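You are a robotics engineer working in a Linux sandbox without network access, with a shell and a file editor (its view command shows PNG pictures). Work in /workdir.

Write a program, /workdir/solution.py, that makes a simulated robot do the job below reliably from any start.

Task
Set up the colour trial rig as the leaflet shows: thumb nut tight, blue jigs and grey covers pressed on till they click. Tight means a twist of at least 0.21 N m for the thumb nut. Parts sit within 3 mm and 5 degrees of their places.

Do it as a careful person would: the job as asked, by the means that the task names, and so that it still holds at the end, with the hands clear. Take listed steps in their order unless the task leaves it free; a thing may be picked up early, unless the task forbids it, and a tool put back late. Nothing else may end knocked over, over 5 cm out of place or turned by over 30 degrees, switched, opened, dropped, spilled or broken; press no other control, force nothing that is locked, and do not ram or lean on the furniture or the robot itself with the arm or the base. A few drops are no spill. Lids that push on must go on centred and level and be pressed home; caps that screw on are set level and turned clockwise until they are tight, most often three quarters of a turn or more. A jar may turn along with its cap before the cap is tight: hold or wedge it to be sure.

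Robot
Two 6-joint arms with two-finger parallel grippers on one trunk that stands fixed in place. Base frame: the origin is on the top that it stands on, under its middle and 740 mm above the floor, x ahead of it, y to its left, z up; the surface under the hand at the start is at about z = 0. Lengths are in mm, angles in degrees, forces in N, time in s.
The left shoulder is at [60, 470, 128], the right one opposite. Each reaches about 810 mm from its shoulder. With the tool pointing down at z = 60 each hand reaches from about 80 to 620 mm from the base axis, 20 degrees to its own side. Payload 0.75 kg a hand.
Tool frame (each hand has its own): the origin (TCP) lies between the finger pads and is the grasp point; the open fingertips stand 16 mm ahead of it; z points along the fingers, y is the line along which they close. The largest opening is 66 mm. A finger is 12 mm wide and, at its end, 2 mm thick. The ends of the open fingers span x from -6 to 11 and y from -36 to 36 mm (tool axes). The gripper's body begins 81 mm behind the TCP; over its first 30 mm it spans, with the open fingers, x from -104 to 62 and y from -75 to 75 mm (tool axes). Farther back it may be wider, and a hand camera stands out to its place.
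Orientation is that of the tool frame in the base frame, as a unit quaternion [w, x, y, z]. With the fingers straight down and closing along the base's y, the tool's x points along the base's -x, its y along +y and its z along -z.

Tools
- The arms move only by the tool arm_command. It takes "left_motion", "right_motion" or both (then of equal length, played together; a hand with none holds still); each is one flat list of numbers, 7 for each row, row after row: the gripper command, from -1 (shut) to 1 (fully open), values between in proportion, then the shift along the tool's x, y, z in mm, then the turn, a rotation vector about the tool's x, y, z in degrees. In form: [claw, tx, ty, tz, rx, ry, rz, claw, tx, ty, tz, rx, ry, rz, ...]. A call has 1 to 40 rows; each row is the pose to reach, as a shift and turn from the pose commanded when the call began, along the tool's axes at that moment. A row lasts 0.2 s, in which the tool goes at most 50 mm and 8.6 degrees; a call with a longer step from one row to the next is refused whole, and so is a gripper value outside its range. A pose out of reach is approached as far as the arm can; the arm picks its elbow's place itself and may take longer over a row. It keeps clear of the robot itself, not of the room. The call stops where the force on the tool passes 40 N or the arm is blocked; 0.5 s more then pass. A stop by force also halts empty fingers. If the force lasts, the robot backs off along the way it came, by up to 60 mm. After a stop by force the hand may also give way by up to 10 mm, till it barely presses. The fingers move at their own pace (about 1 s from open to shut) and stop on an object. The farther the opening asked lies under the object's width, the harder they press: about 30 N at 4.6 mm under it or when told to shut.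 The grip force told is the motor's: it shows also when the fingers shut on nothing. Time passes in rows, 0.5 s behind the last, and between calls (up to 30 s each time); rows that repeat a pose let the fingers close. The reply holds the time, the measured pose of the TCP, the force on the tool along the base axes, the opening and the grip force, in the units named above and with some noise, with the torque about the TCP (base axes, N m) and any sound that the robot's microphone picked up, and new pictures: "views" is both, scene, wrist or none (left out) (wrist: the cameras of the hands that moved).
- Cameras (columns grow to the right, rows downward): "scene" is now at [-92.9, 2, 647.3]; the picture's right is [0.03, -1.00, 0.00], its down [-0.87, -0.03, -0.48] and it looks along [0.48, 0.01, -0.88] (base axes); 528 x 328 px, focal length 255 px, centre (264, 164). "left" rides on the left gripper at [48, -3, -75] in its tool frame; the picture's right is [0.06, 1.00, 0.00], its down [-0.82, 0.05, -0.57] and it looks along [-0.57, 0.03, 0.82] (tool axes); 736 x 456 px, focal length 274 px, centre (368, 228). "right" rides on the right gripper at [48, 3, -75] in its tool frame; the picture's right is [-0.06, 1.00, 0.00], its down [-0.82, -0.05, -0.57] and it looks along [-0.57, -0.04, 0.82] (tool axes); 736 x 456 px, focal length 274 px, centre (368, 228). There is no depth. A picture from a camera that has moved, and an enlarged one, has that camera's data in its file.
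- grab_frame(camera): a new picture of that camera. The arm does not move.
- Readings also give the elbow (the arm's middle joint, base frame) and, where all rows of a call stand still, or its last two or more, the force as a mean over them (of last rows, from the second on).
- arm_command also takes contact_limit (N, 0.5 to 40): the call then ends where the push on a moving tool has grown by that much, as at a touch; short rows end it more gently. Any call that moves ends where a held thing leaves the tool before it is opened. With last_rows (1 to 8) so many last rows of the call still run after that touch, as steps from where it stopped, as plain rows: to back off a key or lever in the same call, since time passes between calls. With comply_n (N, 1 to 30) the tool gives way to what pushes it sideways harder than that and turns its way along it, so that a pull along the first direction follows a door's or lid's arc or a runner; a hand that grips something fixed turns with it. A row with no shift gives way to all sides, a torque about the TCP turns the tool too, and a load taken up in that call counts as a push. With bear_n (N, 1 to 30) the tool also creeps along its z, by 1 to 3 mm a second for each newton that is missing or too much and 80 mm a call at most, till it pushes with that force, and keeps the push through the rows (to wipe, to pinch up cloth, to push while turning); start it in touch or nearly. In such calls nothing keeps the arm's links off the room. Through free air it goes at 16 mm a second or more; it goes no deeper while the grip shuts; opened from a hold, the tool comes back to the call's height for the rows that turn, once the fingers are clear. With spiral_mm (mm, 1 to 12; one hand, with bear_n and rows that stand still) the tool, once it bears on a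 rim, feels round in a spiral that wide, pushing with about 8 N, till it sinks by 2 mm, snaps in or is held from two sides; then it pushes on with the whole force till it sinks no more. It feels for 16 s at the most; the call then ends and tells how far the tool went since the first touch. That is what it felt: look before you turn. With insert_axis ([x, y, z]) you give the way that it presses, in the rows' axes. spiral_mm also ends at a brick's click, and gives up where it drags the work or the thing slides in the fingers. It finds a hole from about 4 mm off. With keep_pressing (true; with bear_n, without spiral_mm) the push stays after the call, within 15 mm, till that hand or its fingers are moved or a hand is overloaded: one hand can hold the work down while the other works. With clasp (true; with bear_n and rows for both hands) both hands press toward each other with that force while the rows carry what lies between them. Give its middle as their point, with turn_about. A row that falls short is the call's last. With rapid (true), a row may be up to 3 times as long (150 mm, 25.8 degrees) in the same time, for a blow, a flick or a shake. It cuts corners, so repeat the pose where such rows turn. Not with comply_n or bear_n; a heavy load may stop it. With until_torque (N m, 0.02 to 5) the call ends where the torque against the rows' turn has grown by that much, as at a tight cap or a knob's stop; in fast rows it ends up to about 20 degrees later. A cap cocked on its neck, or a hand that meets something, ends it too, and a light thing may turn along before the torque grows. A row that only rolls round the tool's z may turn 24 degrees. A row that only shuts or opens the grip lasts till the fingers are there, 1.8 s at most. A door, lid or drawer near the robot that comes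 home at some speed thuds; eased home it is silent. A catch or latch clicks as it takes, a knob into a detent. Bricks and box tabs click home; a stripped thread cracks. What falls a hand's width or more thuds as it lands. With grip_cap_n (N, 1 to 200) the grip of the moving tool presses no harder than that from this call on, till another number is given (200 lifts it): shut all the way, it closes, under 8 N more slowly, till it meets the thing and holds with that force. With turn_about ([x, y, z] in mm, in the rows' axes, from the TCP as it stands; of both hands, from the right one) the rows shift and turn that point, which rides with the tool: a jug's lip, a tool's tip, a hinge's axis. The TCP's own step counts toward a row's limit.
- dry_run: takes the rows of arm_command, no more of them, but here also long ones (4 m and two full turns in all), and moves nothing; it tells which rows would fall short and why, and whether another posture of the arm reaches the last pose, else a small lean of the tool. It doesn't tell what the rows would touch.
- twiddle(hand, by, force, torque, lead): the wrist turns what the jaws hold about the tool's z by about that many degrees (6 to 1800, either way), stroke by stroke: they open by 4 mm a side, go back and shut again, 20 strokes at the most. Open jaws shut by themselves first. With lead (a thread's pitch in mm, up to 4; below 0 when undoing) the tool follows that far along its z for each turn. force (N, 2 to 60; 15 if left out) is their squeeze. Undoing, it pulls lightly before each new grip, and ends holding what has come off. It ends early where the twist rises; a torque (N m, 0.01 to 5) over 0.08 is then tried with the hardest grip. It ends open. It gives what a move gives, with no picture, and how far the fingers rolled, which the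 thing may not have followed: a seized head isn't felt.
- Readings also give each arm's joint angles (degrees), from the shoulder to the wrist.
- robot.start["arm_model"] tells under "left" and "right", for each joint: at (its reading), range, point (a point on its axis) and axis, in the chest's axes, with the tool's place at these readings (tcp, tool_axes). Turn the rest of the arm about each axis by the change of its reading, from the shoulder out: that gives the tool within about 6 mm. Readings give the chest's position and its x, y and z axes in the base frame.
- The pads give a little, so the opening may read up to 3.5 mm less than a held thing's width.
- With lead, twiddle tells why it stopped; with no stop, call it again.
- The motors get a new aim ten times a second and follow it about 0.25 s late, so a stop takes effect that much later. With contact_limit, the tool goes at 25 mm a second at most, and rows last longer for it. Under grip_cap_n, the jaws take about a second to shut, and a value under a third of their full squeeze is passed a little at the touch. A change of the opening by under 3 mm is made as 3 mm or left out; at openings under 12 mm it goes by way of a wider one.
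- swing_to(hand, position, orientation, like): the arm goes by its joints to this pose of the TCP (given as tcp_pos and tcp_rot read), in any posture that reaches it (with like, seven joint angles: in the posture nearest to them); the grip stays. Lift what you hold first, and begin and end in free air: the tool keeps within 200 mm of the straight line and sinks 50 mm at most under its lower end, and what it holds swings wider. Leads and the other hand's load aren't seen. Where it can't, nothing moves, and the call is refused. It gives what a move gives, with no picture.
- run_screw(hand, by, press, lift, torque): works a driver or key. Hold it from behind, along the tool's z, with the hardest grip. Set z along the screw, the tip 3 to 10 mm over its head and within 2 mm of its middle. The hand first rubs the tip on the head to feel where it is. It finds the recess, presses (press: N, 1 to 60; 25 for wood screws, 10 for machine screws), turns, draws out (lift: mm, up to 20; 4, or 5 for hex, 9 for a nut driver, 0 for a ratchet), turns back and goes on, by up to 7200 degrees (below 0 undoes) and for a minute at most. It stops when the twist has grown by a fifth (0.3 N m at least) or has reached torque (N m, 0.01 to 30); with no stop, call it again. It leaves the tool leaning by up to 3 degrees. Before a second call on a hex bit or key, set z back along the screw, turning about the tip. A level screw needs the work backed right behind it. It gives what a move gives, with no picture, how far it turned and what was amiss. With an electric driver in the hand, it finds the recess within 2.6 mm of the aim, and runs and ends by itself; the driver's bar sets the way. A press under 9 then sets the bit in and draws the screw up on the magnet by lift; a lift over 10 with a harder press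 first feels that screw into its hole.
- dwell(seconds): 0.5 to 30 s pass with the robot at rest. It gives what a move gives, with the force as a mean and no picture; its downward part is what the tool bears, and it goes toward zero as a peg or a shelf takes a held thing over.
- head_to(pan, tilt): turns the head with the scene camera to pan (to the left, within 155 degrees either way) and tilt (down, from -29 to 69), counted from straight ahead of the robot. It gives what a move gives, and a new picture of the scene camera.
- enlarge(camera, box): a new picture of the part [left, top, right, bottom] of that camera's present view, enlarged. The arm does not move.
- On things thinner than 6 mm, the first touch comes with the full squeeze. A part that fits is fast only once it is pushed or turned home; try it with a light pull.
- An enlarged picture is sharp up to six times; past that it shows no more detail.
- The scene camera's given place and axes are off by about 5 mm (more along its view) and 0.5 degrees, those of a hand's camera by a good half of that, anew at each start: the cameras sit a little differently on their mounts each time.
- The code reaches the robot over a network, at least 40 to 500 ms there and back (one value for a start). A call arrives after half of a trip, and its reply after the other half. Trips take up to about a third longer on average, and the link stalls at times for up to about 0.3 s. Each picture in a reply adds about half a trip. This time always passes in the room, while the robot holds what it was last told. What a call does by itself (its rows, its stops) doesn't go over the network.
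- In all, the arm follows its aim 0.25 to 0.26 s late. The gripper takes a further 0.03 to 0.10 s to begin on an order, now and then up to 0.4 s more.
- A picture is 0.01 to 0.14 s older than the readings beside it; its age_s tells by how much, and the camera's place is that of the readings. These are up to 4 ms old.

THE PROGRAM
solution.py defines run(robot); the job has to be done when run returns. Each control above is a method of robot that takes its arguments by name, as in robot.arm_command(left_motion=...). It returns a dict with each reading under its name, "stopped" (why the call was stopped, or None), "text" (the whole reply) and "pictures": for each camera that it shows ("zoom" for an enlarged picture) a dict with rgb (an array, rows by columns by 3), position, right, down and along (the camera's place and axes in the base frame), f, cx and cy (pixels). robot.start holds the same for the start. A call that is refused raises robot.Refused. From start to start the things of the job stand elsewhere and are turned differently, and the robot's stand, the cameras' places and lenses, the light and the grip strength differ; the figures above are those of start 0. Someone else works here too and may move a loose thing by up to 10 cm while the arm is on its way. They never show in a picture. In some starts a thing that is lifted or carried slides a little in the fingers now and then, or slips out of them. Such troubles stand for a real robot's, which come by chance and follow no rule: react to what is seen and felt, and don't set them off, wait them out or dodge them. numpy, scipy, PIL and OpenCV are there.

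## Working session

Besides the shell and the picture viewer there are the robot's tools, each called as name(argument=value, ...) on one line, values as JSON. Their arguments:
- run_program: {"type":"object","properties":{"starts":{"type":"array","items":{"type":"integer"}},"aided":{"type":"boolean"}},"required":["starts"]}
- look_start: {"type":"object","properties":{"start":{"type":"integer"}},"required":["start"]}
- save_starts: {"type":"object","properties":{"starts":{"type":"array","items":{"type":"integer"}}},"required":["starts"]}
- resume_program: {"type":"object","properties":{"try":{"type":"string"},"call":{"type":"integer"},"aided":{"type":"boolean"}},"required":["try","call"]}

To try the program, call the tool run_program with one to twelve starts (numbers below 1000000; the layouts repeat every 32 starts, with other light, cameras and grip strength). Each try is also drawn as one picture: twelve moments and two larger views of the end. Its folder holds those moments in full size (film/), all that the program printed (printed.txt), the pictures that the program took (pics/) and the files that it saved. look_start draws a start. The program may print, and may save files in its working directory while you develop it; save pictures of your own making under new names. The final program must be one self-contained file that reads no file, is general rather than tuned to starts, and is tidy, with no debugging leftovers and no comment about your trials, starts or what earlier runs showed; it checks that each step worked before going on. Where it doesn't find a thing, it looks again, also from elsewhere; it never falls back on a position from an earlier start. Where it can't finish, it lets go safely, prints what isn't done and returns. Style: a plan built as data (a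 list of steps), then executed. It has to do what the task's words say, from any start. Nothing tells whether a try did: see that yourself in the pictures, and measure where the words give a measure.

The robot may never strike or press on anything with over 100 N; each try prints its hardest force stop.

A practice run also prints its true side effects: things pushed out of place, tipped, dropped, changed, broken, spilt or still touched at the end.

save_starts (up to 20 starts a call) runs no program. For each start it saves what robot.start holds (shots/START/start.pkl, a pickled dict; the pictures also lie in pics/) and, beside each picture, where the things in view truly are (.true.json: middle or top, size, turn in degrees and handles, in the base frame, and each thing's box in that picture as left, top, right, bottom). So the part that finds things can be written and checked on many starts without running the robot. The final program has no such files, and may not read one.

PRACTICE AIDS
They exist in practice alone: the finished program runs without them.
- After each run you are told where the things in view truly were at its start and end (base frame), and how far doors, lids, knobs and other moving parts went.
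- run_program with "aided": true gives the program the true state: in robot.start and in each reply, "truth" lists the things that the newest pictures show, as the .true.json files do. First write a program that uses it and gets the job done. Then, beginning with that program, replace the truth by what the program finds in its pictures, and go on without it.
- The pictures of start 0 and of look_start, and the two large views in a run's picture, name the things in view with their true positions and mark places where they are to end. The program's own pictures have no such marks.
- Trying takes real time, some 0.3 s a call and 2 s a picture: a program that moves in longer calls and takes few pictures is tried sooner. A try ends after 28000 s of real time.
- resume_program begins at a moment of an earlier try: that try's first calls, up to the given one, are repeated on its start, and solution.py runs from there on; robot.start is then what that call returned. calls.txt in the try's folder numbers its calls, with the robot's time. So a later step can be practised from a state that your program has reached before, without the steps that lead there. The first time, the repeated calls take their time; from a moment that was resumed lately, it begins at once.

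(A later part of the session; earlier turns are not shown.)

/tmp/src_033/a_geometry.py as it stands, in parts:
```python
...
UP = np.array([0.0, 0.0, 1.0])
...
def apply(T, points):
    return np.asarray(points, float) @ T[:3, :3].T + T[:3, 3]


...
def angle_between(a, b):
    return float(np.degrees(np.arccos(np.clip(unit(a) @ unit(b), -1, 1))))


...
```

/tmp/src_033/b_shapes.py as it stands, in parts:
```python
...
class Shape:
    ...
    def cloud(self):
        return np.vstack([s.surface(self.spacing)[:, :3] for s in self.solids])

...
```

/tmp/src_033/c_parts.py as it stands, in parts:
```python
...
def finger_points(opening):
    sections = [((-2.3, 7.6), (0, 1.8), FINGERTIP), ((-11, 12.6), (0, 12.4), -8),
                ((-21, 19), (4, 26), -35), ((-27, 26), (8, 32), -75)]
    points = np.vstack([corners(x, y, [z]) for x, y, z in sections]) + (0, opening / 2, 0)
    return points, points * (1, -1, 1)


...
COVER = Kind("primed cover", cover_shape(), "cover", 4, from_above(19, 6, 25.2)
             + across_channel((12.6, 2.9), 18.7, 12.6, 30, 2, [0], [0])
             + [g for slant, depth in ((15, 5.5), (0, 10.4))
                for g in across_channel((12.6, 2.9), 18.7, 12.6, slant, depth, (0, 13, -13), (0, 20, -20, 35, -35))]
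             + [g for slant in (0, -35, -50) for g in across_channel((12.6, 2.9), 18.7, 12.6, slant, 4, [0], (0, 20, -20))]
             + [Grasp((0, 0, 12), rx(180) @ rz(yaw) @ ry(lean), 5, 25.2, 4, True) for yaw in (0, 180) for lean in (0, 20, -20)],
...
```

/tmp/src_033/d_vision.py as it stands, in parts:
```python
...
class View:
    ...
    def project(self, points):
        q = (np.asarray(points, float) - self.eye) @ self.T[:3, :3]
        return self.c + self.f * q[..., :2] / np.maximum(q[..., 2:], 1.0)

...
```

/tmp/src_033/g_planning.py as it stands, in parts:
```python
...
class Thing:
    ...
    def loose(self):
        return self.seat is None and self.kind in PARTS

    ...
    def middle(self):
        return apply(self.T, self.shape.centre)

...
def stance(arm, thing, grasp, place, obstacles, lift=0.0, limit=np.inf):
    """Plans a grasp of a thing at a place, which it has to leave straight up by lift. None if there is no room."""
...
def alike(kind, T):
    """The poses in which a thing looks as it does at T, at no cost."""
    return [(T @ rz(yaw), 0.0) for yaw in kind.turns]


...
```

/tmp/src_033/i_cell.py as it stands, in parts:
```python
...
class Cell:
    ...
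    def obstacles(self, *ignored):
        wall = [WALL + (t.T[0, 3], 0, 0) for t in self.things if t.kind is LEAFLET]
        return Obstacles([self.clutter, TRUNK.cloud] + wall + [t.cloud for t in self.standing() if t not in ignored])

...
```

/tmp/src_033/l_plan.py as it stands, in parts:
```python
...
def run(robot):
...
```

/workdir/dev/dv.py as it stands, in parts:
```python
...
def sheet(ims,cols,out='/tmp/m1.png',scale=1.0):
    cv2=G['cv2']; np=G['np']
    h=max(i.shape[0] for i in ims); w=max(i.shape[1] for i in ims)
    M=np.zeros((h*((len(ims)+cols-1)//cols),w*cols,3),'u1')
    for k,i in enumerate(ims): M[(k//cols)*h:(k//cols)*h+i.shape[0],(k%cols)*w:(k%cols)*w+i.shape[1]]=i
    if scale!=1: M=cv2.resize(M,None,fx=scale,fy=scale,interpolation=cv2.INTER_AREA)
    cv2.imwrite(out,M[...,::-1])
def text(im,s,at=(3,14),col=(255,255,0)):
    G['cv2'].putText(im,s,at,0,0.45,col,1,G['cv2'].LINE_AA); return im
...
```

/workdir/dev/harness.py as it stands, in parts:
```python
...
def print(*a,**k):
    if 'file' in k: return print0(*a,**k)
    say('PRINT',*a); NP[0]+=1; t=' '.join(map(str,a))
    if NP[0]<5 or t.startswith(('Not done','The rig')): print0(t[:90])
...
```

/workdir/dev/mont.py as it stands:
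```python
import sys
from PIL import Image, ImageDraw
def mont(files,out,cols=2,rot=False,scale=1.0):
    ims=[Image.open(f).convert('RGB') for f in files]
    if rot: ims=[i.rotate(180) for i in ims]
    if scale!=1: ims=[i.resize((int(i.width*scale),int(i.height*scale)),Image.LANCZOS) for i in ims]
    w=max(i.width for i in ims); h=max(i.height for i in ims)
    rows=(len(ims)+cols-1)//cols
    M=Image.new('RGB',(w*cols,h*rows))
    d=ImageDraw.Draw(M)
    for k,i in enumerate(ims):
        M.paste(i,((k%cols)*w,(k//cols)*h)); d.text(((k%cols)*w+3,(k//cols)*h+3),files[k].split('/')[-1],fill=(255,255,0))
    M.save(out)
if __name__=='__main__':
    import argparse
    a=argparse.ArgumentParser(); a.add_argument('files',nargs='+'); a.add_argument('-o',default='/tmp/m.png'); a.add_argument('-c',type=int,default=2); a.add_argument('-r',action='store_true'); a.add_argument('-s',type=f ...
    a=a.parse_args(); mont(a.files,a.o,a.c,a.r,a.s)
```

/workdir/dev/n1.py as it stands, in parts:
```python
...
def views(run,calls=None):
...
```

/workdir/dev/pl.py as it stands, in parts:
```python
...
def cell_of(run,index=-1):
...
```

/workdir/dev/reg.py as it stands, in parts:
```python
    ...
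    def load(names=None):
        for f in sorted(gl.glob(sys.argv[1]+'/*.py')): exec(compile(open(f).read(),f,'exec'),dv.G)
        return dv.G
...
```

```bash
cd /workdir; for r in 10 11 12 1 14 16; do echo "== $r: inject $(grep -c INJECT runs/033_start$r/trace.txt)"; grep -E "TROUBLE|INJECT|PRINT While" runs/033_start$r/trace.txt | grep -v "injected drop" | sed -E "s/the (left|right) arm stopped: stopped in row [0-9]+ \((left|right) hand\): //; s/; the commanded pose.*@/ @/; s/\(the readings.*@/@/; s/, [0-9]+\)/)/g; s/[()']//g; s/, glide, follow, send//" | cut -c1-120 | awk '{k=$2$3$4$5$6$7; if(k==p){n++}else{if(n)print "   x"n+1; n=0; print}; p=k}END{if(n)print "   x"n+1}'; done
```

```text
== 10: inject 6
[60] TROUBLE the drive wheel was missed @ [put_on, fetch, carry_out, grip]
[85] INJECT drive wheel 192.3 -2.6 106.4 | tilt 0.2 yaw 59.6
[112] TROUBLE the held thing left the tool @ [travel, sweep, follow, send]
[163] INJECT wheel spindle 455.2 25.8 101.1 | tilt 0.6 yaw -51.8
[233] INJECT wheel spindle 140.7 230.8 144.5 | tilt 12.1 yaw 54.1
[285] INJECT wheel spindle 260.3 89.2 116.6 | tilt 105.9 yaw -126.9
[383] INJECT spray shield 447.2 145.5 124.9 | tilt 0.3 yaw -93.7
[439] INJECT thumb nut 387.3 -47.4 139.6 | tilt 0.2 yaw 63.5
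[472] TROUBLE no way to take a thumb nut @ [put_on, fetch, next_move]
   x5
== 11: inject 4
[77] INJECT trial jig 246.7 26.3 104.0 | tilt 90.2 yaw 179.2
[142] INJECT wheel spindle 387.7 82.7 103.6 | tilt 0.4 yaw -42.8
[180] TROUBLE the force on the tool passed its limit at 40 N @ [put_on, let_go, set_opening, send]
[232] TROUBLE the far left spindle is not in its place @ [put_on, inspect]
   x2
[305] TROUBLE the held thing left the tool @ [draw]
[352] INJECT wheel spindle 179.1 332.8 55.3 | tilt 0.2 yaw -44.9
[402] INJECT wheel spindle 344.1 339.9 107.1 | tilt 104.4 yaw 110.5
[431] TROUBLE the held thing left the tool @ [draw]
[520] TROUBLE no wheel spindle is to be seen @ [put_on, fetch]
   x6
== 12: inject 1
[64] INJECT drive wheel 304.6 6.2 109.0 | tilt 0.4 yaw 68.5
[135] TROUBLE the force on the tool passed its limit at 43 N @ [settle]
   x3
[289] TROUBLE the drive wheel was missed @ [put_on, fetch, carry_out, grip]
[331] TROUBLE the force on the tool passed its limit at 42 N @ [settle]
== 1: inject 14
[63] INJECT drive wheel 252.5 45.3 115.1 | tilt 0.3 yaw -68.1
[115] INJECT wheel spindle 181.0 281.6 108.2 | tilt 0.4 yaw -59.4
[164] INJECT wheel spindle 276.3 315.1 143.3 | tilt 0.7 yaw -32.2
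[259] INJECT spray shield 385.3 165.3 140.1 | tilt 0.4 yaw -99.2
[314] INJECT thumb nut 454.2 -34.4 129.9 | tilt 2.2 yaw 49.5
[439] INJECT drip cone 495.9 61.0 89.3 | tilt 0.4 yaw -44.6
[493] INJECT drip cone 516.6 85.9 71.2 | tilt 0.4 yaw -45.2
[567] INJECT drip cone 143.9 -300.8 110.7 | tilt 0.2 yaw 59.8
[621] INJECT trial jig 489.9 -216.8 98.6 | tilt 97.7 yaw -120.1
[731] INJECT trial jig 455.3 -145.4 227.3 | tilt 89.0 yaw -148.7
[806] INJECT trial jig 555.0 -208.6 96.2 | tilt 82.1 yaw -9.1
[885] INJECT trial jig 554.0 -388.8 192.3 | tilt 87.2 yaw -85.7
[984] INJECT primed cover 284.9 -192.4 74.9 | tilt 21.3 yaw 60.2
[1264] INJECT primed cover 148.3 -80.2 32.2 | tilt 90.2 yaw 175.6
[1301] TROUBLE no way to take a primed cover @ [put_on, fetch, next_move]
   x5
== 14: inject 9
[84] INJECT drive wheel 80.8 177.9 127.0 | tilt 1.0 yaw -75.5
[135] INJECT wheel spindle 291.3 33.8 104.0 | tilt 0.6 yaw 68.1
[186] INJECT wheel spindle 386.9 -91.5 128.6 | tilt 0.8 yaw -63.7
[235] INJECT wheel spindle 384.1 -47.7 125.7 | tilt 105.3 yaw 89.5
[361] INJECT spray shield 438.6 50.2 97.1 | tilt 0.7 yaw -0.1
[415] TROUBLE the held thing left the tool @ [draw]
[442] INJECT thumb nut 519.6 -147.7 84.8 | tilt 1.8 yaw 90.1
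[563] INJECT drip cone 459.2 -180.4 111.3 | tilt 0.7 yaw 35.9
[636] INJECT drip cone 464.7 -186.9 96.7 | tilt 0.8 yaw 30.0
[684] INJECT drip cone 418.7 -186.7 115.9 | tilt 0.9 yaw 34.6
[704] TROUBLE no way to take a drip cone @ [put_on, fetch, next_move]
   x5
== 16: inject 12
[63] INJECT drive wheel 264.2 32.8 140.8 | tilt 0.3 yaw -60.3
[112] INJECT wheel spindle 182.7 259.9 141.3 | tilt 0.2 yaw -60.3
[160] INJECT wheel spindle 366.8 75.5 130.6 | tilt 1.2 yaw -56.3
[340] INJECT spray shield 391.9 204.5 112.4 | tilt 0.3 yaw -97.5
[390] INJECT thumb nut 219.3 95.6 83.1 | tilt 1.9 yaw -60.3
[503] INJECT drip cone 459.1 -38.2 100.9 | tilt 0.5 yaw 45.2
[554] INJECT drip cone 233.7 -230.3 153.0 | tilt 0.4 yaw 54.5
[602] INJECT drip cone 219.9 -206.8 96.0 | tilt 0.3 yaw 60.7
[774] INJECT trial jig 254.7 -477.1 108.6 | tilt 85.9 yaw 149.1
[846] INJECT trial jig 366.3 -259.2 169.9 | tilt 82.3 yaw -8.1
[939] INJECT primed cover 195.4 -222.6 54.7 | tilt 21.9 yaw -90.4
[1139] INJECT primed cover 117.0 -172.4 112.7 | tilt 89.3 yaw 61.3
```

```bash
cd /workdir; T(){ sed -n "/^\[$2\]/,\$p" runs/033_start$1/trace.txt | grep -E "MOVE|stock|TROUBLE|grip" | head -$3 | sed -E 's/(cover|jig|cone|spindle|shield) [01]\.[0-9]+ \[[^]]*\] t[0-9]+ d0\.[0-9];? ?//g' | cut -c1-200; }; T 10 439 4; echo; T 12 64 9; echo;  T 1 1264 5; echo; T 14 684 3; echo; T 11 431 8; ls runs/033_start12 | grep "^v_0[01]" | tr '\n' ' '
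```

```text
[441] TROUBLE injected drop @ [('put_on', 2035), ('travel', 1544), ('sweep', 796)]
[457]  stock 6.7s nut 0.94 [398 -62  53] t91 NEW; 
[457] MOVE 2.0s drip cone [ 508. -113.   10.] right to (170.0 9.3 0.0 | tilt 0.0 yaw 90.0) cost 2.8 grasp 2 open 40 40 [38. 38. 60.  1. 72. -7.] [ 76.  27.  89.   3.  55. -15.]
[459]  stock 0.3s cone 0.95 [ 507 -115   10] t0 d1.6

[66] TROUBLE injected drop @ [('put_on', 2035), ('travel', 1544), ('sweep', 796)]
[82]  stock 7.6s nut 0.85 [491 -42   8] t0 d0.1; spindle 0.84 [275 259  40] t0 d13.7; wheel 0.77 [312 197  12] t0 NEW
[82] MOVE 0.4s drive wheel [312. 197.  12.] left final cost 4.0 grasp 6 open 38 38 [ 66.  -1. 126. -38.  49.  90.] [64. 34. 60. -2. 57.  4.]
[84]  stock 0.5s spindle 0.78 [276 258  40] t0 d1.4; wheel 0.00 [312 197  12] t0 d0.0
[84] MOVE 0.5s drive wheel [312. 197.  12.] left final cost 4.1 grasp 6 open 38 38 [  26.    9.  113.   33.   64. -110.] [64. 34. 60. -2. 57.  4.]
[86]  stock 0.4s wheel 0.00 [312 197  12] t0 d0.0
[86] MOVE 0.4s drive wheel [312. 197.  12.] left final cost 4.1 grasp 5 open 38 38 [ 47.  36.  70.   1. 104.   2.] [ 58.  37.  55.  18.  63. 143.]
[88]  stock 0.4s wheel 0.00 [312 197  12] t0 d0.0
[102]  stock 8.1s nut 0.87 [491 -42   8] t0 d0.0; wheel 0.77 [312 197  12] t0 NEW

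[1266] TROUBLE injected drop @ [('carry_out', 1856), ('set_down', 1827), ('travel', 1544), ('sweep', 796)]
[1282]  stock 7.0s cover 0.62 [ 193 -710   15] t157 NEW
[1282] MOVE 1.6s primed cover [ 193. -710.   15.] right to (238.9 -174.7 25.7 | tilt 135.0 yaw 90.0) cost 6.8 grasp 82 open 46.40820421634645 46.40820421634645 [ -49.    0.  121.  -13.   71. -133.] [ 
[1284]  stock 3.7s  GONE primed cover
[1284]  stock 5.3s 

[686] TROUBLE injected drop @ [('put_on', 2035), ('travel', 1544), ('sweep', 796)]
[702]  stock 10.0s cone 0.90 [ 470 -205   10] t0 NEW; 
[702] MOVE 0.2s drip cone [ 470. -205.   10.] right final cost 0.2 grasp 0 open 40 40 [33. 30. 74. -0. 76. 33.] [ 46.  -0. 104.   0.  77. -29.]

[431] TROUBLE the left arm stopped: stopped in row 6 (left hand): the held thing left the tool; the commanded pose is now the measured one @ [('draw', 785), ('glide', 780), ('follow', 765), ('send', 7
[447]  stock 10.3s nut 0.87 [174 232   8] t0 d0.0; spindle 0.76 [375 225  14] t105 NEW
[447] MOVE 0.8s wheel spindle [375. 225.  14.] left to (254.2 364.2 4.7 | tilt 12.0 yaw 120.0) cost 12.4 grasp 9 open 26 32 [ 40.  39.  65.  -4. 105. -37.] [ 43.  29. 111. -17. 107. 168.]
[449]  stock 1.9s spindle 0.75 [373 223  18] t107 d4.5; 
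[456]  grip 0.92 n=203 change [-0.8 -0.2 -0.7 -0.  -0.1  0.2]
[459]  grip 0.94 n=203 change [-0.   0.  -0.1 -0.  -0.   0. ]
[464]  stock 0.3s spindle 0.83 [249 368  41] t0 d7.3
[464] MOVE 0.3s wheel spindle [249. 368.  41.] left final cost 2.1 grasp 2 open 32 32 [ 28. -32. 145.   0.  57.  -2.] [57. 44. 43.  0. 83. -3.]
v_0015_stock.jpg v_0053_stock.jpg v_0055_stock.jpg v_0062_grip.jpg v_0082_stock.jpg v_0084_stock.jpg v_0086_stock.jpg v_0088_stock.jpg v_0102_stock.jpg v_0104_stock.jpg v_0106_stock.jpg v_0108_stock.jpg v_0122_stock.jpg v_0124_stock.jpg v_0127_stock.jpg v_0129_stock.jpg v_0151_stock.jpg v_0153_stock.jpg v_0167_stock.jpg v_0169_stock.jpg v_0171_stock.jpg v_0193_stock.jpg v_0195_stock.jpg 
```

```bash
cd /workdir; T(){ sed -n "/^\[$2\]/,\$p" runs/033_start$1/trace.txt | grep -E "MOVE|stock|TROUBLE|grip" | head -$3 | sed -E 's/(cover|jig|cone|spindle|shield) [01]\.[0-9]+ \[[^]]*\] t[0-9]+ d0\.[0-9];? ?//g' | cut -c1-160; }; T 10 459 7|tail -4;  T 1 1284 7|tail -5; T 14 702 5|tail -3; T 11 464 12|tail -8; cat > /tmp/a.py <<'E'
import sys; sys.path.insert(0,'/workdir/dev')
from n1 import *
def crop(run,call,p,r=150,size=340):
    v=views(run,[call])[0]; u=v.project(np.array(p,float)).astype(int); im=cv2.copyMakeBorder(v.rgb,r,r,r,r,0); u=np.clip(u,0,v.size)
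    return text(cv2.resize(im[u[1]:u[1]+2*r,u[0]:u[0]+2*r],(size,size),interpolation=cv2.INTER_CUBIC),'%s %d'%(run[4:],call))
def last_scene(run): return [d['call'] for d in pickle.load(open('/workdir/runs/%s/log.pkl'%run,'rb')) if d['arm']=='scene'][-1]
if __name__=='__main__':
    sheet([crop('033_start10',457,(385,-61,66),110),crop('033_start12',82,(309,192,12),110),crop('033_start12',84,(309,192,12)),crop('033_start1',last_scene('033_start1'),(260,-174,13),110),
     crop('033_start14',702,(415,-190,68),110),crop('033_start14',704,(415,-190,68),200),crop('033_start11',last_scene('033_start11'),(264,548,19),150)],4)
E
cp /tmp/a.py dev/cr.py; python3 /tmp/a.py
```

```text
[472]  stock 0.3s 
[472] TROUBLE no way to take a thumb nut @ [('put_on', 2033), ('fetch', 1869), ('next_move', 1772)]
[488]  stock 7.3s nut 0.98 [398 -62  53] t91 d0.0; 
[488] TROUBLE no way to take a thumb nut @ [('put_on', 2033), ('fetch', 1869), ('next_move', 1772)]
[1284] MOVE 70.4s primed cover [ 247. -430.   12.] right to (236.4 -166.9 12.6 | tilt 90.0 yaw 60.0) cost 12.2 grasp 70 open 42.4 42.4 [ 11. -26. 143.  -0.  62.
[1286]  stock 1.3s cover 0.90 [ 246 -431   13] t90 d1.2
[1291]  grip 0.83 n=149 change [-0.5 -0.9 -1.5  0.6 -0.6 -0.1]
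[1294]  grip 0.80 n=152 change [-0.1 -0.1  0.6  0.2 -0.2  0.4]
[1299]  stock 2.2s cover 0.86 [ 256 -178   14] t112 d6.1
[704]  stock 0.9s cone 0.69 [ 419 -186   49] t174 NEW GONE drip cone
[704]  stock 0.9s 
[704] TROUBLE no way to take a drip cone @ [('put_on', 2033), ('fetch', 1869), ('next_move', 1772)]
[474]  grip 0.90 n=185 change [ 0.3 -0.   0.1  0.  -0.6 -0. ]
[476]  grip 0.90 n=185 change [-0.2  0.  -0.3 -0.   0.5  0. ]
[497]  stock 10.0s nut 0.87 [174 232   8] t0 d0.0
[499]  stock 0.7s cone 0.99 [508 -94  10] t0 d1.1; 
[502]  stock 0.8s cone 0.97 [507 -96  10] t0 d2.7; 
[505]  stock 2.1s cone 0.96 [508 -92  10] t0 d4.5; jig 0.94 [ 364 -200    9] t87 d1.1; cone 0.94 [479 -22  10] t0 d4.3; cone 0.94 [ 347 -145   10] t0 d1.0; cove
[507]  stock 1.4s jig 0.96 [ 573 -255    9] t87 d2.2; jig 0.91 [ 363 -199    9] t87 d1.4; 
[509]  stock 2.4s jig 0.96 [ 462 -397    9] t87 d1.7; cover 0.94 [ 283 -265   12] t90 d1.2; cover 0.93 [ 403 -475   13] t90 d2.2; 
```

View /tmp/m1.png

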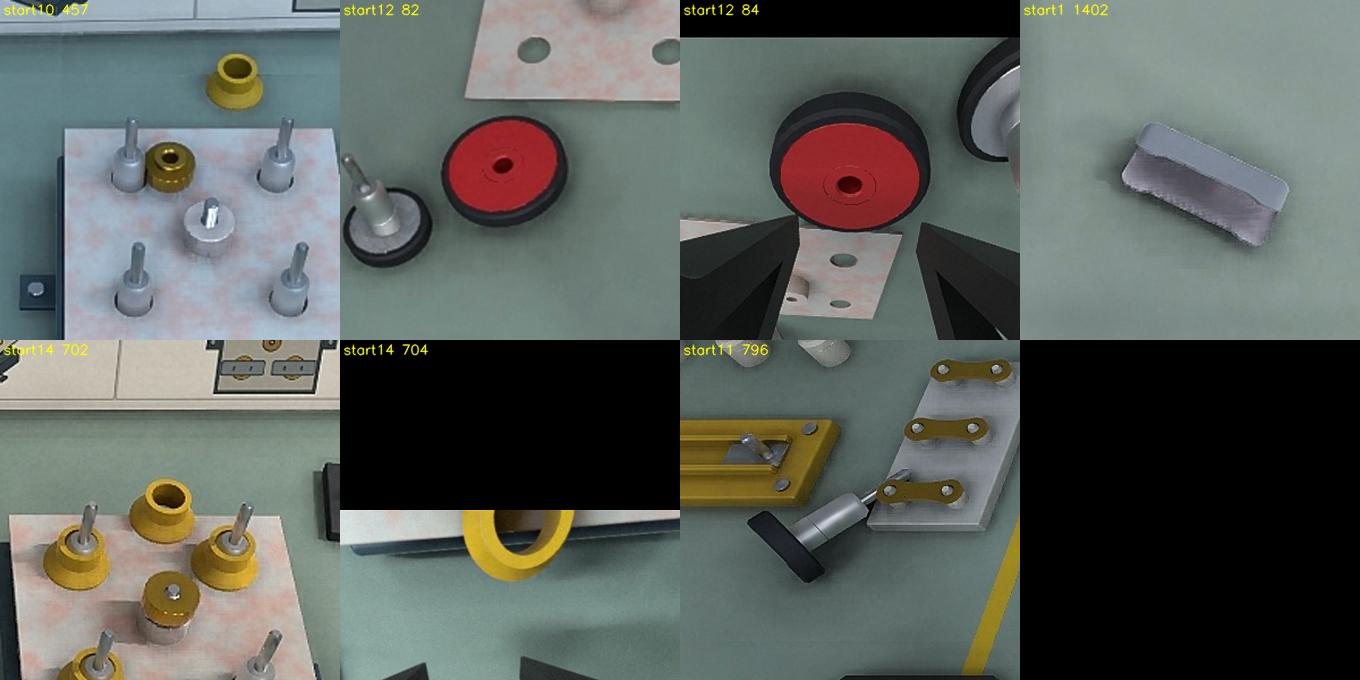

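```bash
cd /workdir; sed -n '/^\[476\]/,/^\[497\]/p' runs/033_start11/trace.txt | cut -c1-135 | head -14; sed -n '/^\[1291\]/,/^\[1301\]/p' runs/033_start1/trace.txt | cut -c1-135|head -14; cat > /tmp/a.py <<'E'
import sys; sys.path.insert(0,'/workdir/dev')
from pl import *
c=cell_of('033_start1'); seat=next(s for s in c.seats if not s.thing); print([(t.kind.name,t.middle.round(1),angle_between(t.T[:3,2],UP),t.T[2,:3].round(2),t.cloud[:,2].min()) for t in c.loose()])
t=min(c.loose(COVER),key=lambda t:np.linalg.norm(t.middle[:2]-(256,-178))); ob=c.obstacles(t)
for k,g in enumerate(COVER.grasps):
    for P,_ in alike(COVER,t.T):
        T=P@g.T
        if T[2,2]<-0.5 and k in (70,73,76,79,16+8,8,9): print(k,'tool tilt %.0f'%angle_between(T[:3,2],-UP),[round(apply(T,np.vstack(finger_points(g.width+s)))[:,2].min(),1) for s in (8,14)],[bool(stance(a,t,g,P,ob)) for a in c.arms])
E
python3 /tmp/a.py
```

```text
[476]  grip 0.90 n=185 change [-0.2  0.  -0.3 -0.   0.5  0. ]
[476]  drift [-0.5   0.07 -0.19 -0.12 -0.1   0.2 ]
[477]   l n=3 to [383.1 -20.9 101.6] err [ 0.7 -0.3  1.9] 0.3deg F [  9. -14.  -1.] Mz 0.00 w 16.8 
[478]   l n=3 to [383.1 -20.9  97.6] err [ 0.2 -0.1 -0.5] 0.2deg F [  9. -14.   0.] Mz -0.01 w 16.8 
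[479]   l n=6 to [383.1 -20.9  86.6] err [-0.4  0.2 -1. ] 0.3deg F [ 2. -3.  1.] Mz 0.03 w 16.8 
[480]   l n=5 to [383.1 -20.9  71.6] err [-0.2 -0.   1.2] 0.3deg F [-2.  3.  5.] Mz -0.03 w 16.8 
[481]   open 32.0 -> 31.7  0N moved [-0.2  0.2 -0.1]
[482]   l n=7 to [377.2 -11.7 131.8] err [-0.2 -1.   1.9] 0.5deg F [ 1. -1. -4.] Mz 0.00 w 31.7 
[483]  drift [-0.28 -0.48 -0.55 -0.08  0.09  0.01]
[483]  sight far right spindle 0.94 n=153  (383.2 -21.2 30.8 | tilt 0.6 yaw -59.5) moved [ 0.  -0.   0.4]
[483] INSPECT far right spindle h 0.5 yaw -59.5 [([381.0, -23.0, 71.0], 95.0, 0)]
[483] STEP put_on near right spindle cpu 169
[484]   l n=27 to [200. 520. 300.] err [-0.4  1.7 -0.7] 0.4deg F [3. 1. 2.] Mz 0.00 w 31.7 
[497]  stock 10.0s cone 0.98 [ 347 -146   10] t0 d0.0; cone 0.98 [507 -94  10] t0 d0.0; cone 0.96 [478 -25  11] t0 d0.0; shield 0.95 [4
[1291]  grip 0.83 n=149 change [-0.5 -0.9 -1.5  0.6 -0.6 -0.1]
[1292]   r n=4 to [ 246.8 -433.1   38.4] err [-2.1  0.6 -1.3] 0.3deg F [ 0. -1. -5.] Mz -0.04 w 28.1 
[1293]   r n=24 to [ 252.4 -173.6  114.9] err [0.8 0.1 1.1] 0.1deg F [1. 1. 4.] Mz 0.00 w 28.1 
[1294]  grip 0.80 n=152 change [-0.1 -0.1  0.6  0.2 -0.2  0.4]
[1295]   r n=11 to [ 252.4 -173.6   30.7] err [ 0.6  1.  -0.2] 0.1deg F [1. 1. 3.] Mz -0.03 w 28.1 
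[1296]   r n=4 to [ 252.4 -173.6   24.2] err [-0.2  0.1 -0.1] 0.1deg F [-0.  2.  2.] Mz -0.04 w 28.1 
[1297]   open 42.4 -> 42.2  0N moved [ 0.4  0.1 -0.4]
[1298]   r n=10 to [ 252.5 -173.4  113.7] err [-0.4  0.5 -0.8] 0.1deg F [ 1. -0. -5.] Mz -0.01 w 42.2 
[1299]  stock 2.2s cover 0.86 [ 256 -178   14] t112 d6.1
[1299] MOVE 1.1s primed cover [ 256. -178.   14.] right to (242.2 -161.2 12.6 | tilt 90.0 yaw 30.0) cost 5.6 grasp 70 open 36.4 42.4 [ 
[1299] CARRY primed cover right grasp 70 (243.7 -170.5 19.7 | tilt 112.0 yaw 59.8) to (242.2 -161.2 12.6 | tilt 90.0 yaw 30.0)
[1300]   r n=11 to [ 281.9 -190.3   80.3] err [ 0.4 -2.1 -0.1] 0.2deg F [ 2. -0.  2.] Mz 0.09 w 36.1 
[1301]  stock 1.4s cover 0.90 [ 255 -178   12] t110 d2.0
[('primed cover', array([ 255.2, -177.7,   12.1]), 110.01794946428404, array([ 0.01,  0.94, -0.34]), np.float64(-1.8759357804579828)), ('primed cover', array([ 193. , -709.9,   15.3]), 156.70263443585233, array([ 0.  ,  0.4 , -0.92]), np.float64(-0.03160641053983326))]
8 tool tilt 50 [np.float64(-4.4), np.float64(-6.7)] [False, False]
9 tool tilt 50 [np.float64(-4.4), np.float64(-6.7)] [False, False]
24 tool tilt 48 [np.float64(-3.3), np.float64(-5.0)] [False, False]
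70 tool tilt 20 [np.float64(0.9), np.float64(-0.1)] [False, False]
73 tool tilt 20 [np.float64(0.9), np.float64(-0.1)] [False, False]
76 tool tilt 15 [np.float64(0.4), np.float64(-0.4)] [False, False]
79 tool tilt 15 [np.float64(0.4), np.float64(-0.4)] [False, False]
```

```bash
cd /workdir; ls runs/033_start1/film | tail -4; cat > /tmp/a.py <<'E'
import sys; sys.path.insert(0,'/workdir/dev')
from n1 import *
v=views('033_start1',[1402])[0]
for d in pickle.load(open('/workdir/runs/033_start1/log.pkl','rb')):
    if d['call']>1240 and 'truth' in d: print(d['call'],[(t['centre'],t['tilt']) for t in d['truth'] if 'cover' in t['name'] and t['centre'][2]<100])
cv2.imwrite('/tmp/m1.png',cv2.resize(v.rgb[300:,400:1900],None,fx=.6,fy=.6,interpolation=cv2.INTER_AREA)[...,::-1])
E
python3 /tmp/a.py
```

```text
08_2238s.png
09_2596s.png
10_2769s.png
11_2900s.png
1242 [([256.0, -426.0, 12.0], 90)]
1247 [([256.0, -426.0, 12.0], 90)]
1250 [([256.0, -426.0, 12.0], 90)]
1253 [([256.0, -426.0, 12.0], 90)]
1262 [([256.0, -426.0, 12.0], 90)]
1284 [([256.0, -426.0, 12.0], 90)]
1286 [([256.0, -426.0, 12.0], 90)]
1291 [([255.0, -427.0, 12.0], 91)]
1294 []
1299 [([260.0, -174.0, 13.0], 112)]
1301 [([260.0, -174.0, 13.0], 112)]
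1319 [([260.0, -174.0, 13.0], 112)]
1337 [([260.0, -174.0, 13.0], 112)]
1339 [([260.0, -174.0, 13.0], 112)]
1357 [([260.0, -174.0, 13.0], 112)]
1359 [([260.0, -174.0, 13.0], 112)]
1361 [([260.0, -174.0, 13.0], 112)]
1380 [([260.0, -174.0, 13.0], 112)]
1382 [([260.0, -174.0, 13.0], 112)]
1384 [([260.0, -174.0, 13.0], 112)]
1386 [([260.0, -174.0, 13.0], 112)]
```

View /tmp/m1.png

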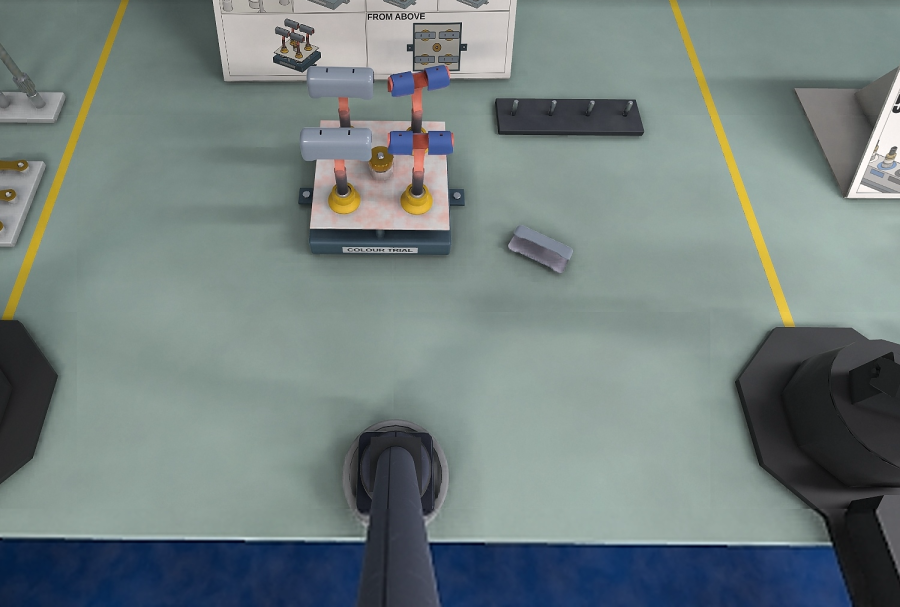

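```bash
cd /workdir; sed -n '/^\[1263\]/,/^\[1284\]/p' runs/033_start1/trace.txt | cut -c1-120 | head -12; python3 dev/mont.py runs/033_start1/v_1284_stock.jpg runs/033_start1/film/11_2900s.png -s 0.7
```

```text
[1263]   l n=4 to [150.9 -72.4  38. ] err [ 0.3 -1.6  3.5] 0.5deg F [ 1. -2. -5.] Mz 0.02 w 28.5 
[1264]   l n=5 to [152.1 -63.5  40.7] err [ 0.1 -0.2  2.4] 0.5deg F [  3. -13.  -1.] Mz 0.00 w 28.5 
[1264] INJECT primed cover (148.3 -80.2 32.2 | tilt 90.2 yaw 175.6)
[1265]   open 40.5 -> 40.7  0N moved [-0.   0.3  0.4]
[1266]   open 0.0 -> 0.4  31N moved [0.3 0.4 0.7]
[1266] TROUBLE injected drop @ [('carry_out', 1856), ('set_down', 1827), ('travel', 1544), ('sweep', 796)]
[1266] PRINT Could not put on the far right cover: injected drop.
[1268]   l n=1 to [152.5 -63.1  44.4] err [-0.   0.7  0.1] 0.2deg F [-0.  0. -0.] Mz 0.01 w 0.4 
[1269]   l n=35 to [200. 520. 300.] err [ 0.6  1.8 -0.9] 0.5deg F [4. 0. 2.] Mz -0.01 w 0.4 
[1282]  stock 7.0s cover 0.93 [ 247 -430   12] t90 d0.0; cover 0.62 [ 193 -710   15] t157 NEW
[1282] STEP put_on far right cover cpu 751
[1282] MOVE 1.6s primed cover [ 193. -710.   15.] right to (238.9 -174.7 25.7 | tilt 135.0 yaw 90.0) cost 6.8 grasp 82 o
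```

View /tmp/m.png

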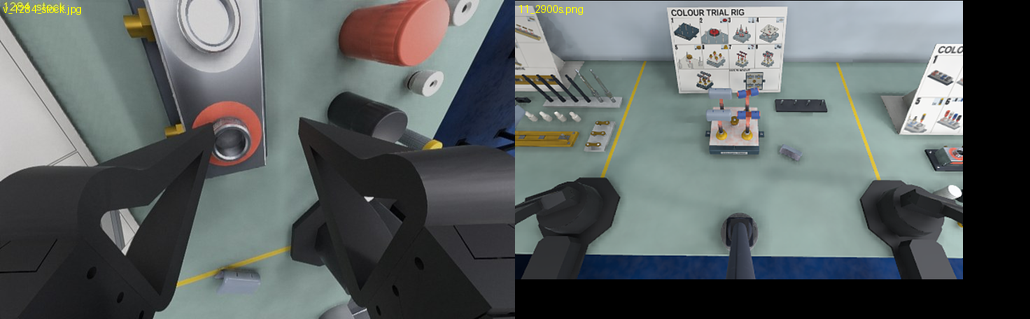

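```bash
cd /workdir; sed -n '/^\[5[2-5]\]/,/^\[60\] TROUBLE/p' runs/033_start10/trace.txt | tail -9 | cut -c1-170; sed -n '/^\[158\]/,/^\[260\]/p' runs/033_start11/trace.txt | grep -vE "PRINT|STEP|drift|TEXT" | sed -E 's/(cover|jig|cone|spindle|shield|nut) [01]\.[0-9]+ \[[^]]*\] t[0-9]+ d0\.[0-9];? ?//g' | grep -E "MOVE|stock|grip|sight|TROUBLE|^\[17[5-9]\]" | cut -c1-150 | head -26
```

```text
[54] STEP put_on drive wheel cpu 26
[54] MOVE 0.1s drive wheel [109. -63.  12.] right final cost 0.0 grasp 0 open 38 38 [83. 15. 97. -0. 68. -7.] [54. 26. 68. -0. 86. -6.]
[55]   r n=26 to [108.8 -60.8  91. ] err [-0.7 -0.3 -2.2] 0.5deg F [0. 2. 4.] Mz 0.01 w 37.9 
[56]  stock 0.3s wheel 0.96 [113 -61  13] t0 d4.4
[57]   r n=3 to [112.9 -59.4  79.4] err [-1.  -0.8  0.1] 0.5deg F [1. 2. 2.] Mz 0.01 w 37.9 
[58]   r n=5 to [113.  -59.3  45.4] err [ 0.3  0.2 -0.6] 0.2deg F [-0.  2.  2.] Mz 0.03 w 37.9 
[59]   r n=5 to [113.  -59.2  31.4] err [ 0.3 -1.  -0.2] 0.2deg F [0. 1. 2.] Mz 0.01 w 37.9 
[60]   open 0.0 -> 0.0  24N moved [-1.1 -0.3 -0.4]
[60] TROUBLE the drive wheel was missed @ [('put_on', 2033), ('fetch', 1870), ('carry_out', 1851), ('grip', 1790)]
```

```bash
cd /workdir; sed -n '/^\[60\] TROUBLE/,/^\[79\]/p' runs/033_start10/trace.txt | grep -oE "^\[[0-9]+\]|wheel [01]\.[0-9]+ \[[^]]*\] t[0-9]+ [a-zA-Z0-9.]+" | tr '\n' ' '; echo; sed -n '/^\[142\] INJECT/,/^\[262\]/p' runs/033_start11/trace.txt | grep -vE "PRINT|STEP|drift|TEXT" | sed -E 's/(cover|jig|cone|spindle|shield|nut) [01]\.[0-9]+ \[[^]]*\] t[0-9]+ d0\.[0-9];? ?//g' | grep -E "MOVE|stock|grip|sight|TROUBLE|^\[17[5-9]\]" | cut -c1-150 | head -26
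```

```text
[60] [60] [62] [63] [76] wheel 0.94 [92 19 12] t0 NEW [76] [76] [77] [78] wheel 0.96 [97 20 13] t0 d5.2 [79] 
[144] TROUBLE injected drop @ [('put_on', 2035), ('travel', 1544), ('sweep', 796)]
[160]  stock 11.0s 
[160] MOVE 0.3s wheel spindle [223. 427.  40.] left final cost 0.1 grasp 0 open 32 32 [ 15. -32. 144.  -0.  68.   0.] [ 52.  35.  60.  -0.  85. -23.]
[162]  stock 0.8s spindle 0.79 [224 425  41] t0 d2.0; spindle 0.73 [179 336  41] t0 d2.2
[167]  grip 0.94 n=164 change [ 0.6 -0.2 -0.5  0.   0.2  0. ]
[170]  grip 0.92 n=164 change [ 0.1  0.   0.1 -0.  -0.1  0. ]
[172]  grip 0.93 n=171 change [-0.3 -0.  -0.1 -0.1  2.3  0. ]
[175]   l n=3 to [382.6  61.8  96.5] err [ 0.8 -2.1  7.9] 1.2deg F [ 3. -4. 15.] Mz 0.00 w 16.6 
[176]   l n=3 to [382.6  61.8  96.5] err [ 0.7 -2.1  7.6] 1.2deg F [-1.  0. 14.] Mz -0.04 w 16.6 
[177]   l n=3 to [382.6  61.8  96.5] err [ 0.7 -2.3  7.5] 1.1deg F [-3.  2. 16.] Mz -0.04 w 16.6 
[178]   l n=9 to [382.6  61.8  85.5] err [-0.   0.  -2.8] 0.5deg F [ 3. -4. 15.] Mz -0.04 w 16.6 
[179]   l n=5 to [382.6  61.8  70.5] err [ 0.2 -2.7  5.8] 0.9deg F [ 3. -3. 19.] Mz -0.05 w 17.0 
[180] TROUBLE the left arm stopped: stopped in row 1 (left hand): the force on the tool passed its limit at 40 N (the readings are from after the stop
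[189]  stock 0.7s GONE wheel spindle
[189]  stock 0.7s 
[204]  stock 10.1s spindle 0.83 [386  61  76] t7 NEW; spindle 0.83 [397  97  69] t1 NEW
[204] MOVE 1.1s wheel spindle [386.  61.  76.] left final cost 2.0 grasp 2 open 32 32 [ 50.  34.  57.   3.  88. -55.] [ 48.  29.  61.   8.  84. -57.]
[206]  stock 0.9s spindle 0.80 [382  60  82] t6 d7.1; spindle 0.86 [396  96  70] t1 d2.2
[211]  grip 0.81 n=183 change [-0.5 -0.3 -0.5 -0.4  1.   0.1]
[214]  grip 0.96 n=183 change [ 0.   0.   0.1 -0.  -0.   0. ]
[216]  grip 0.84 n=183 change [ 0.1 -0.  -0.2  0.  -0.2 -0. ]
[225]  sight far left spindle 0.89 n=150 WIDE (382.0 63.6 40.7 | tilt 4.2 yaw -104.5) moved [-0.8 -3.4  9.7]
[227]  sight far left spindle 0.61 n=121  (383.3 63.4 38.8 | tilt 1.0 yaw -104.4) moved [ 0.5 -1.3  7.8]
[229]  sight far left spindle 0.56 n=116  (384.1 63.7 35.7 | tilt 1.4 yaw -104.6) moved [ 1.  -0.1  5.2]
[232]  sight far left spindle 0.64 n=117  (382.1 65.7 35.2 | tilt 1.8 yaw -104.5) moved [-1.2  0.9  4.2]
[232] TROUBLE the far left spindle is not in its place @ [('put_on', 2046), ('inspect', 1985)]
```

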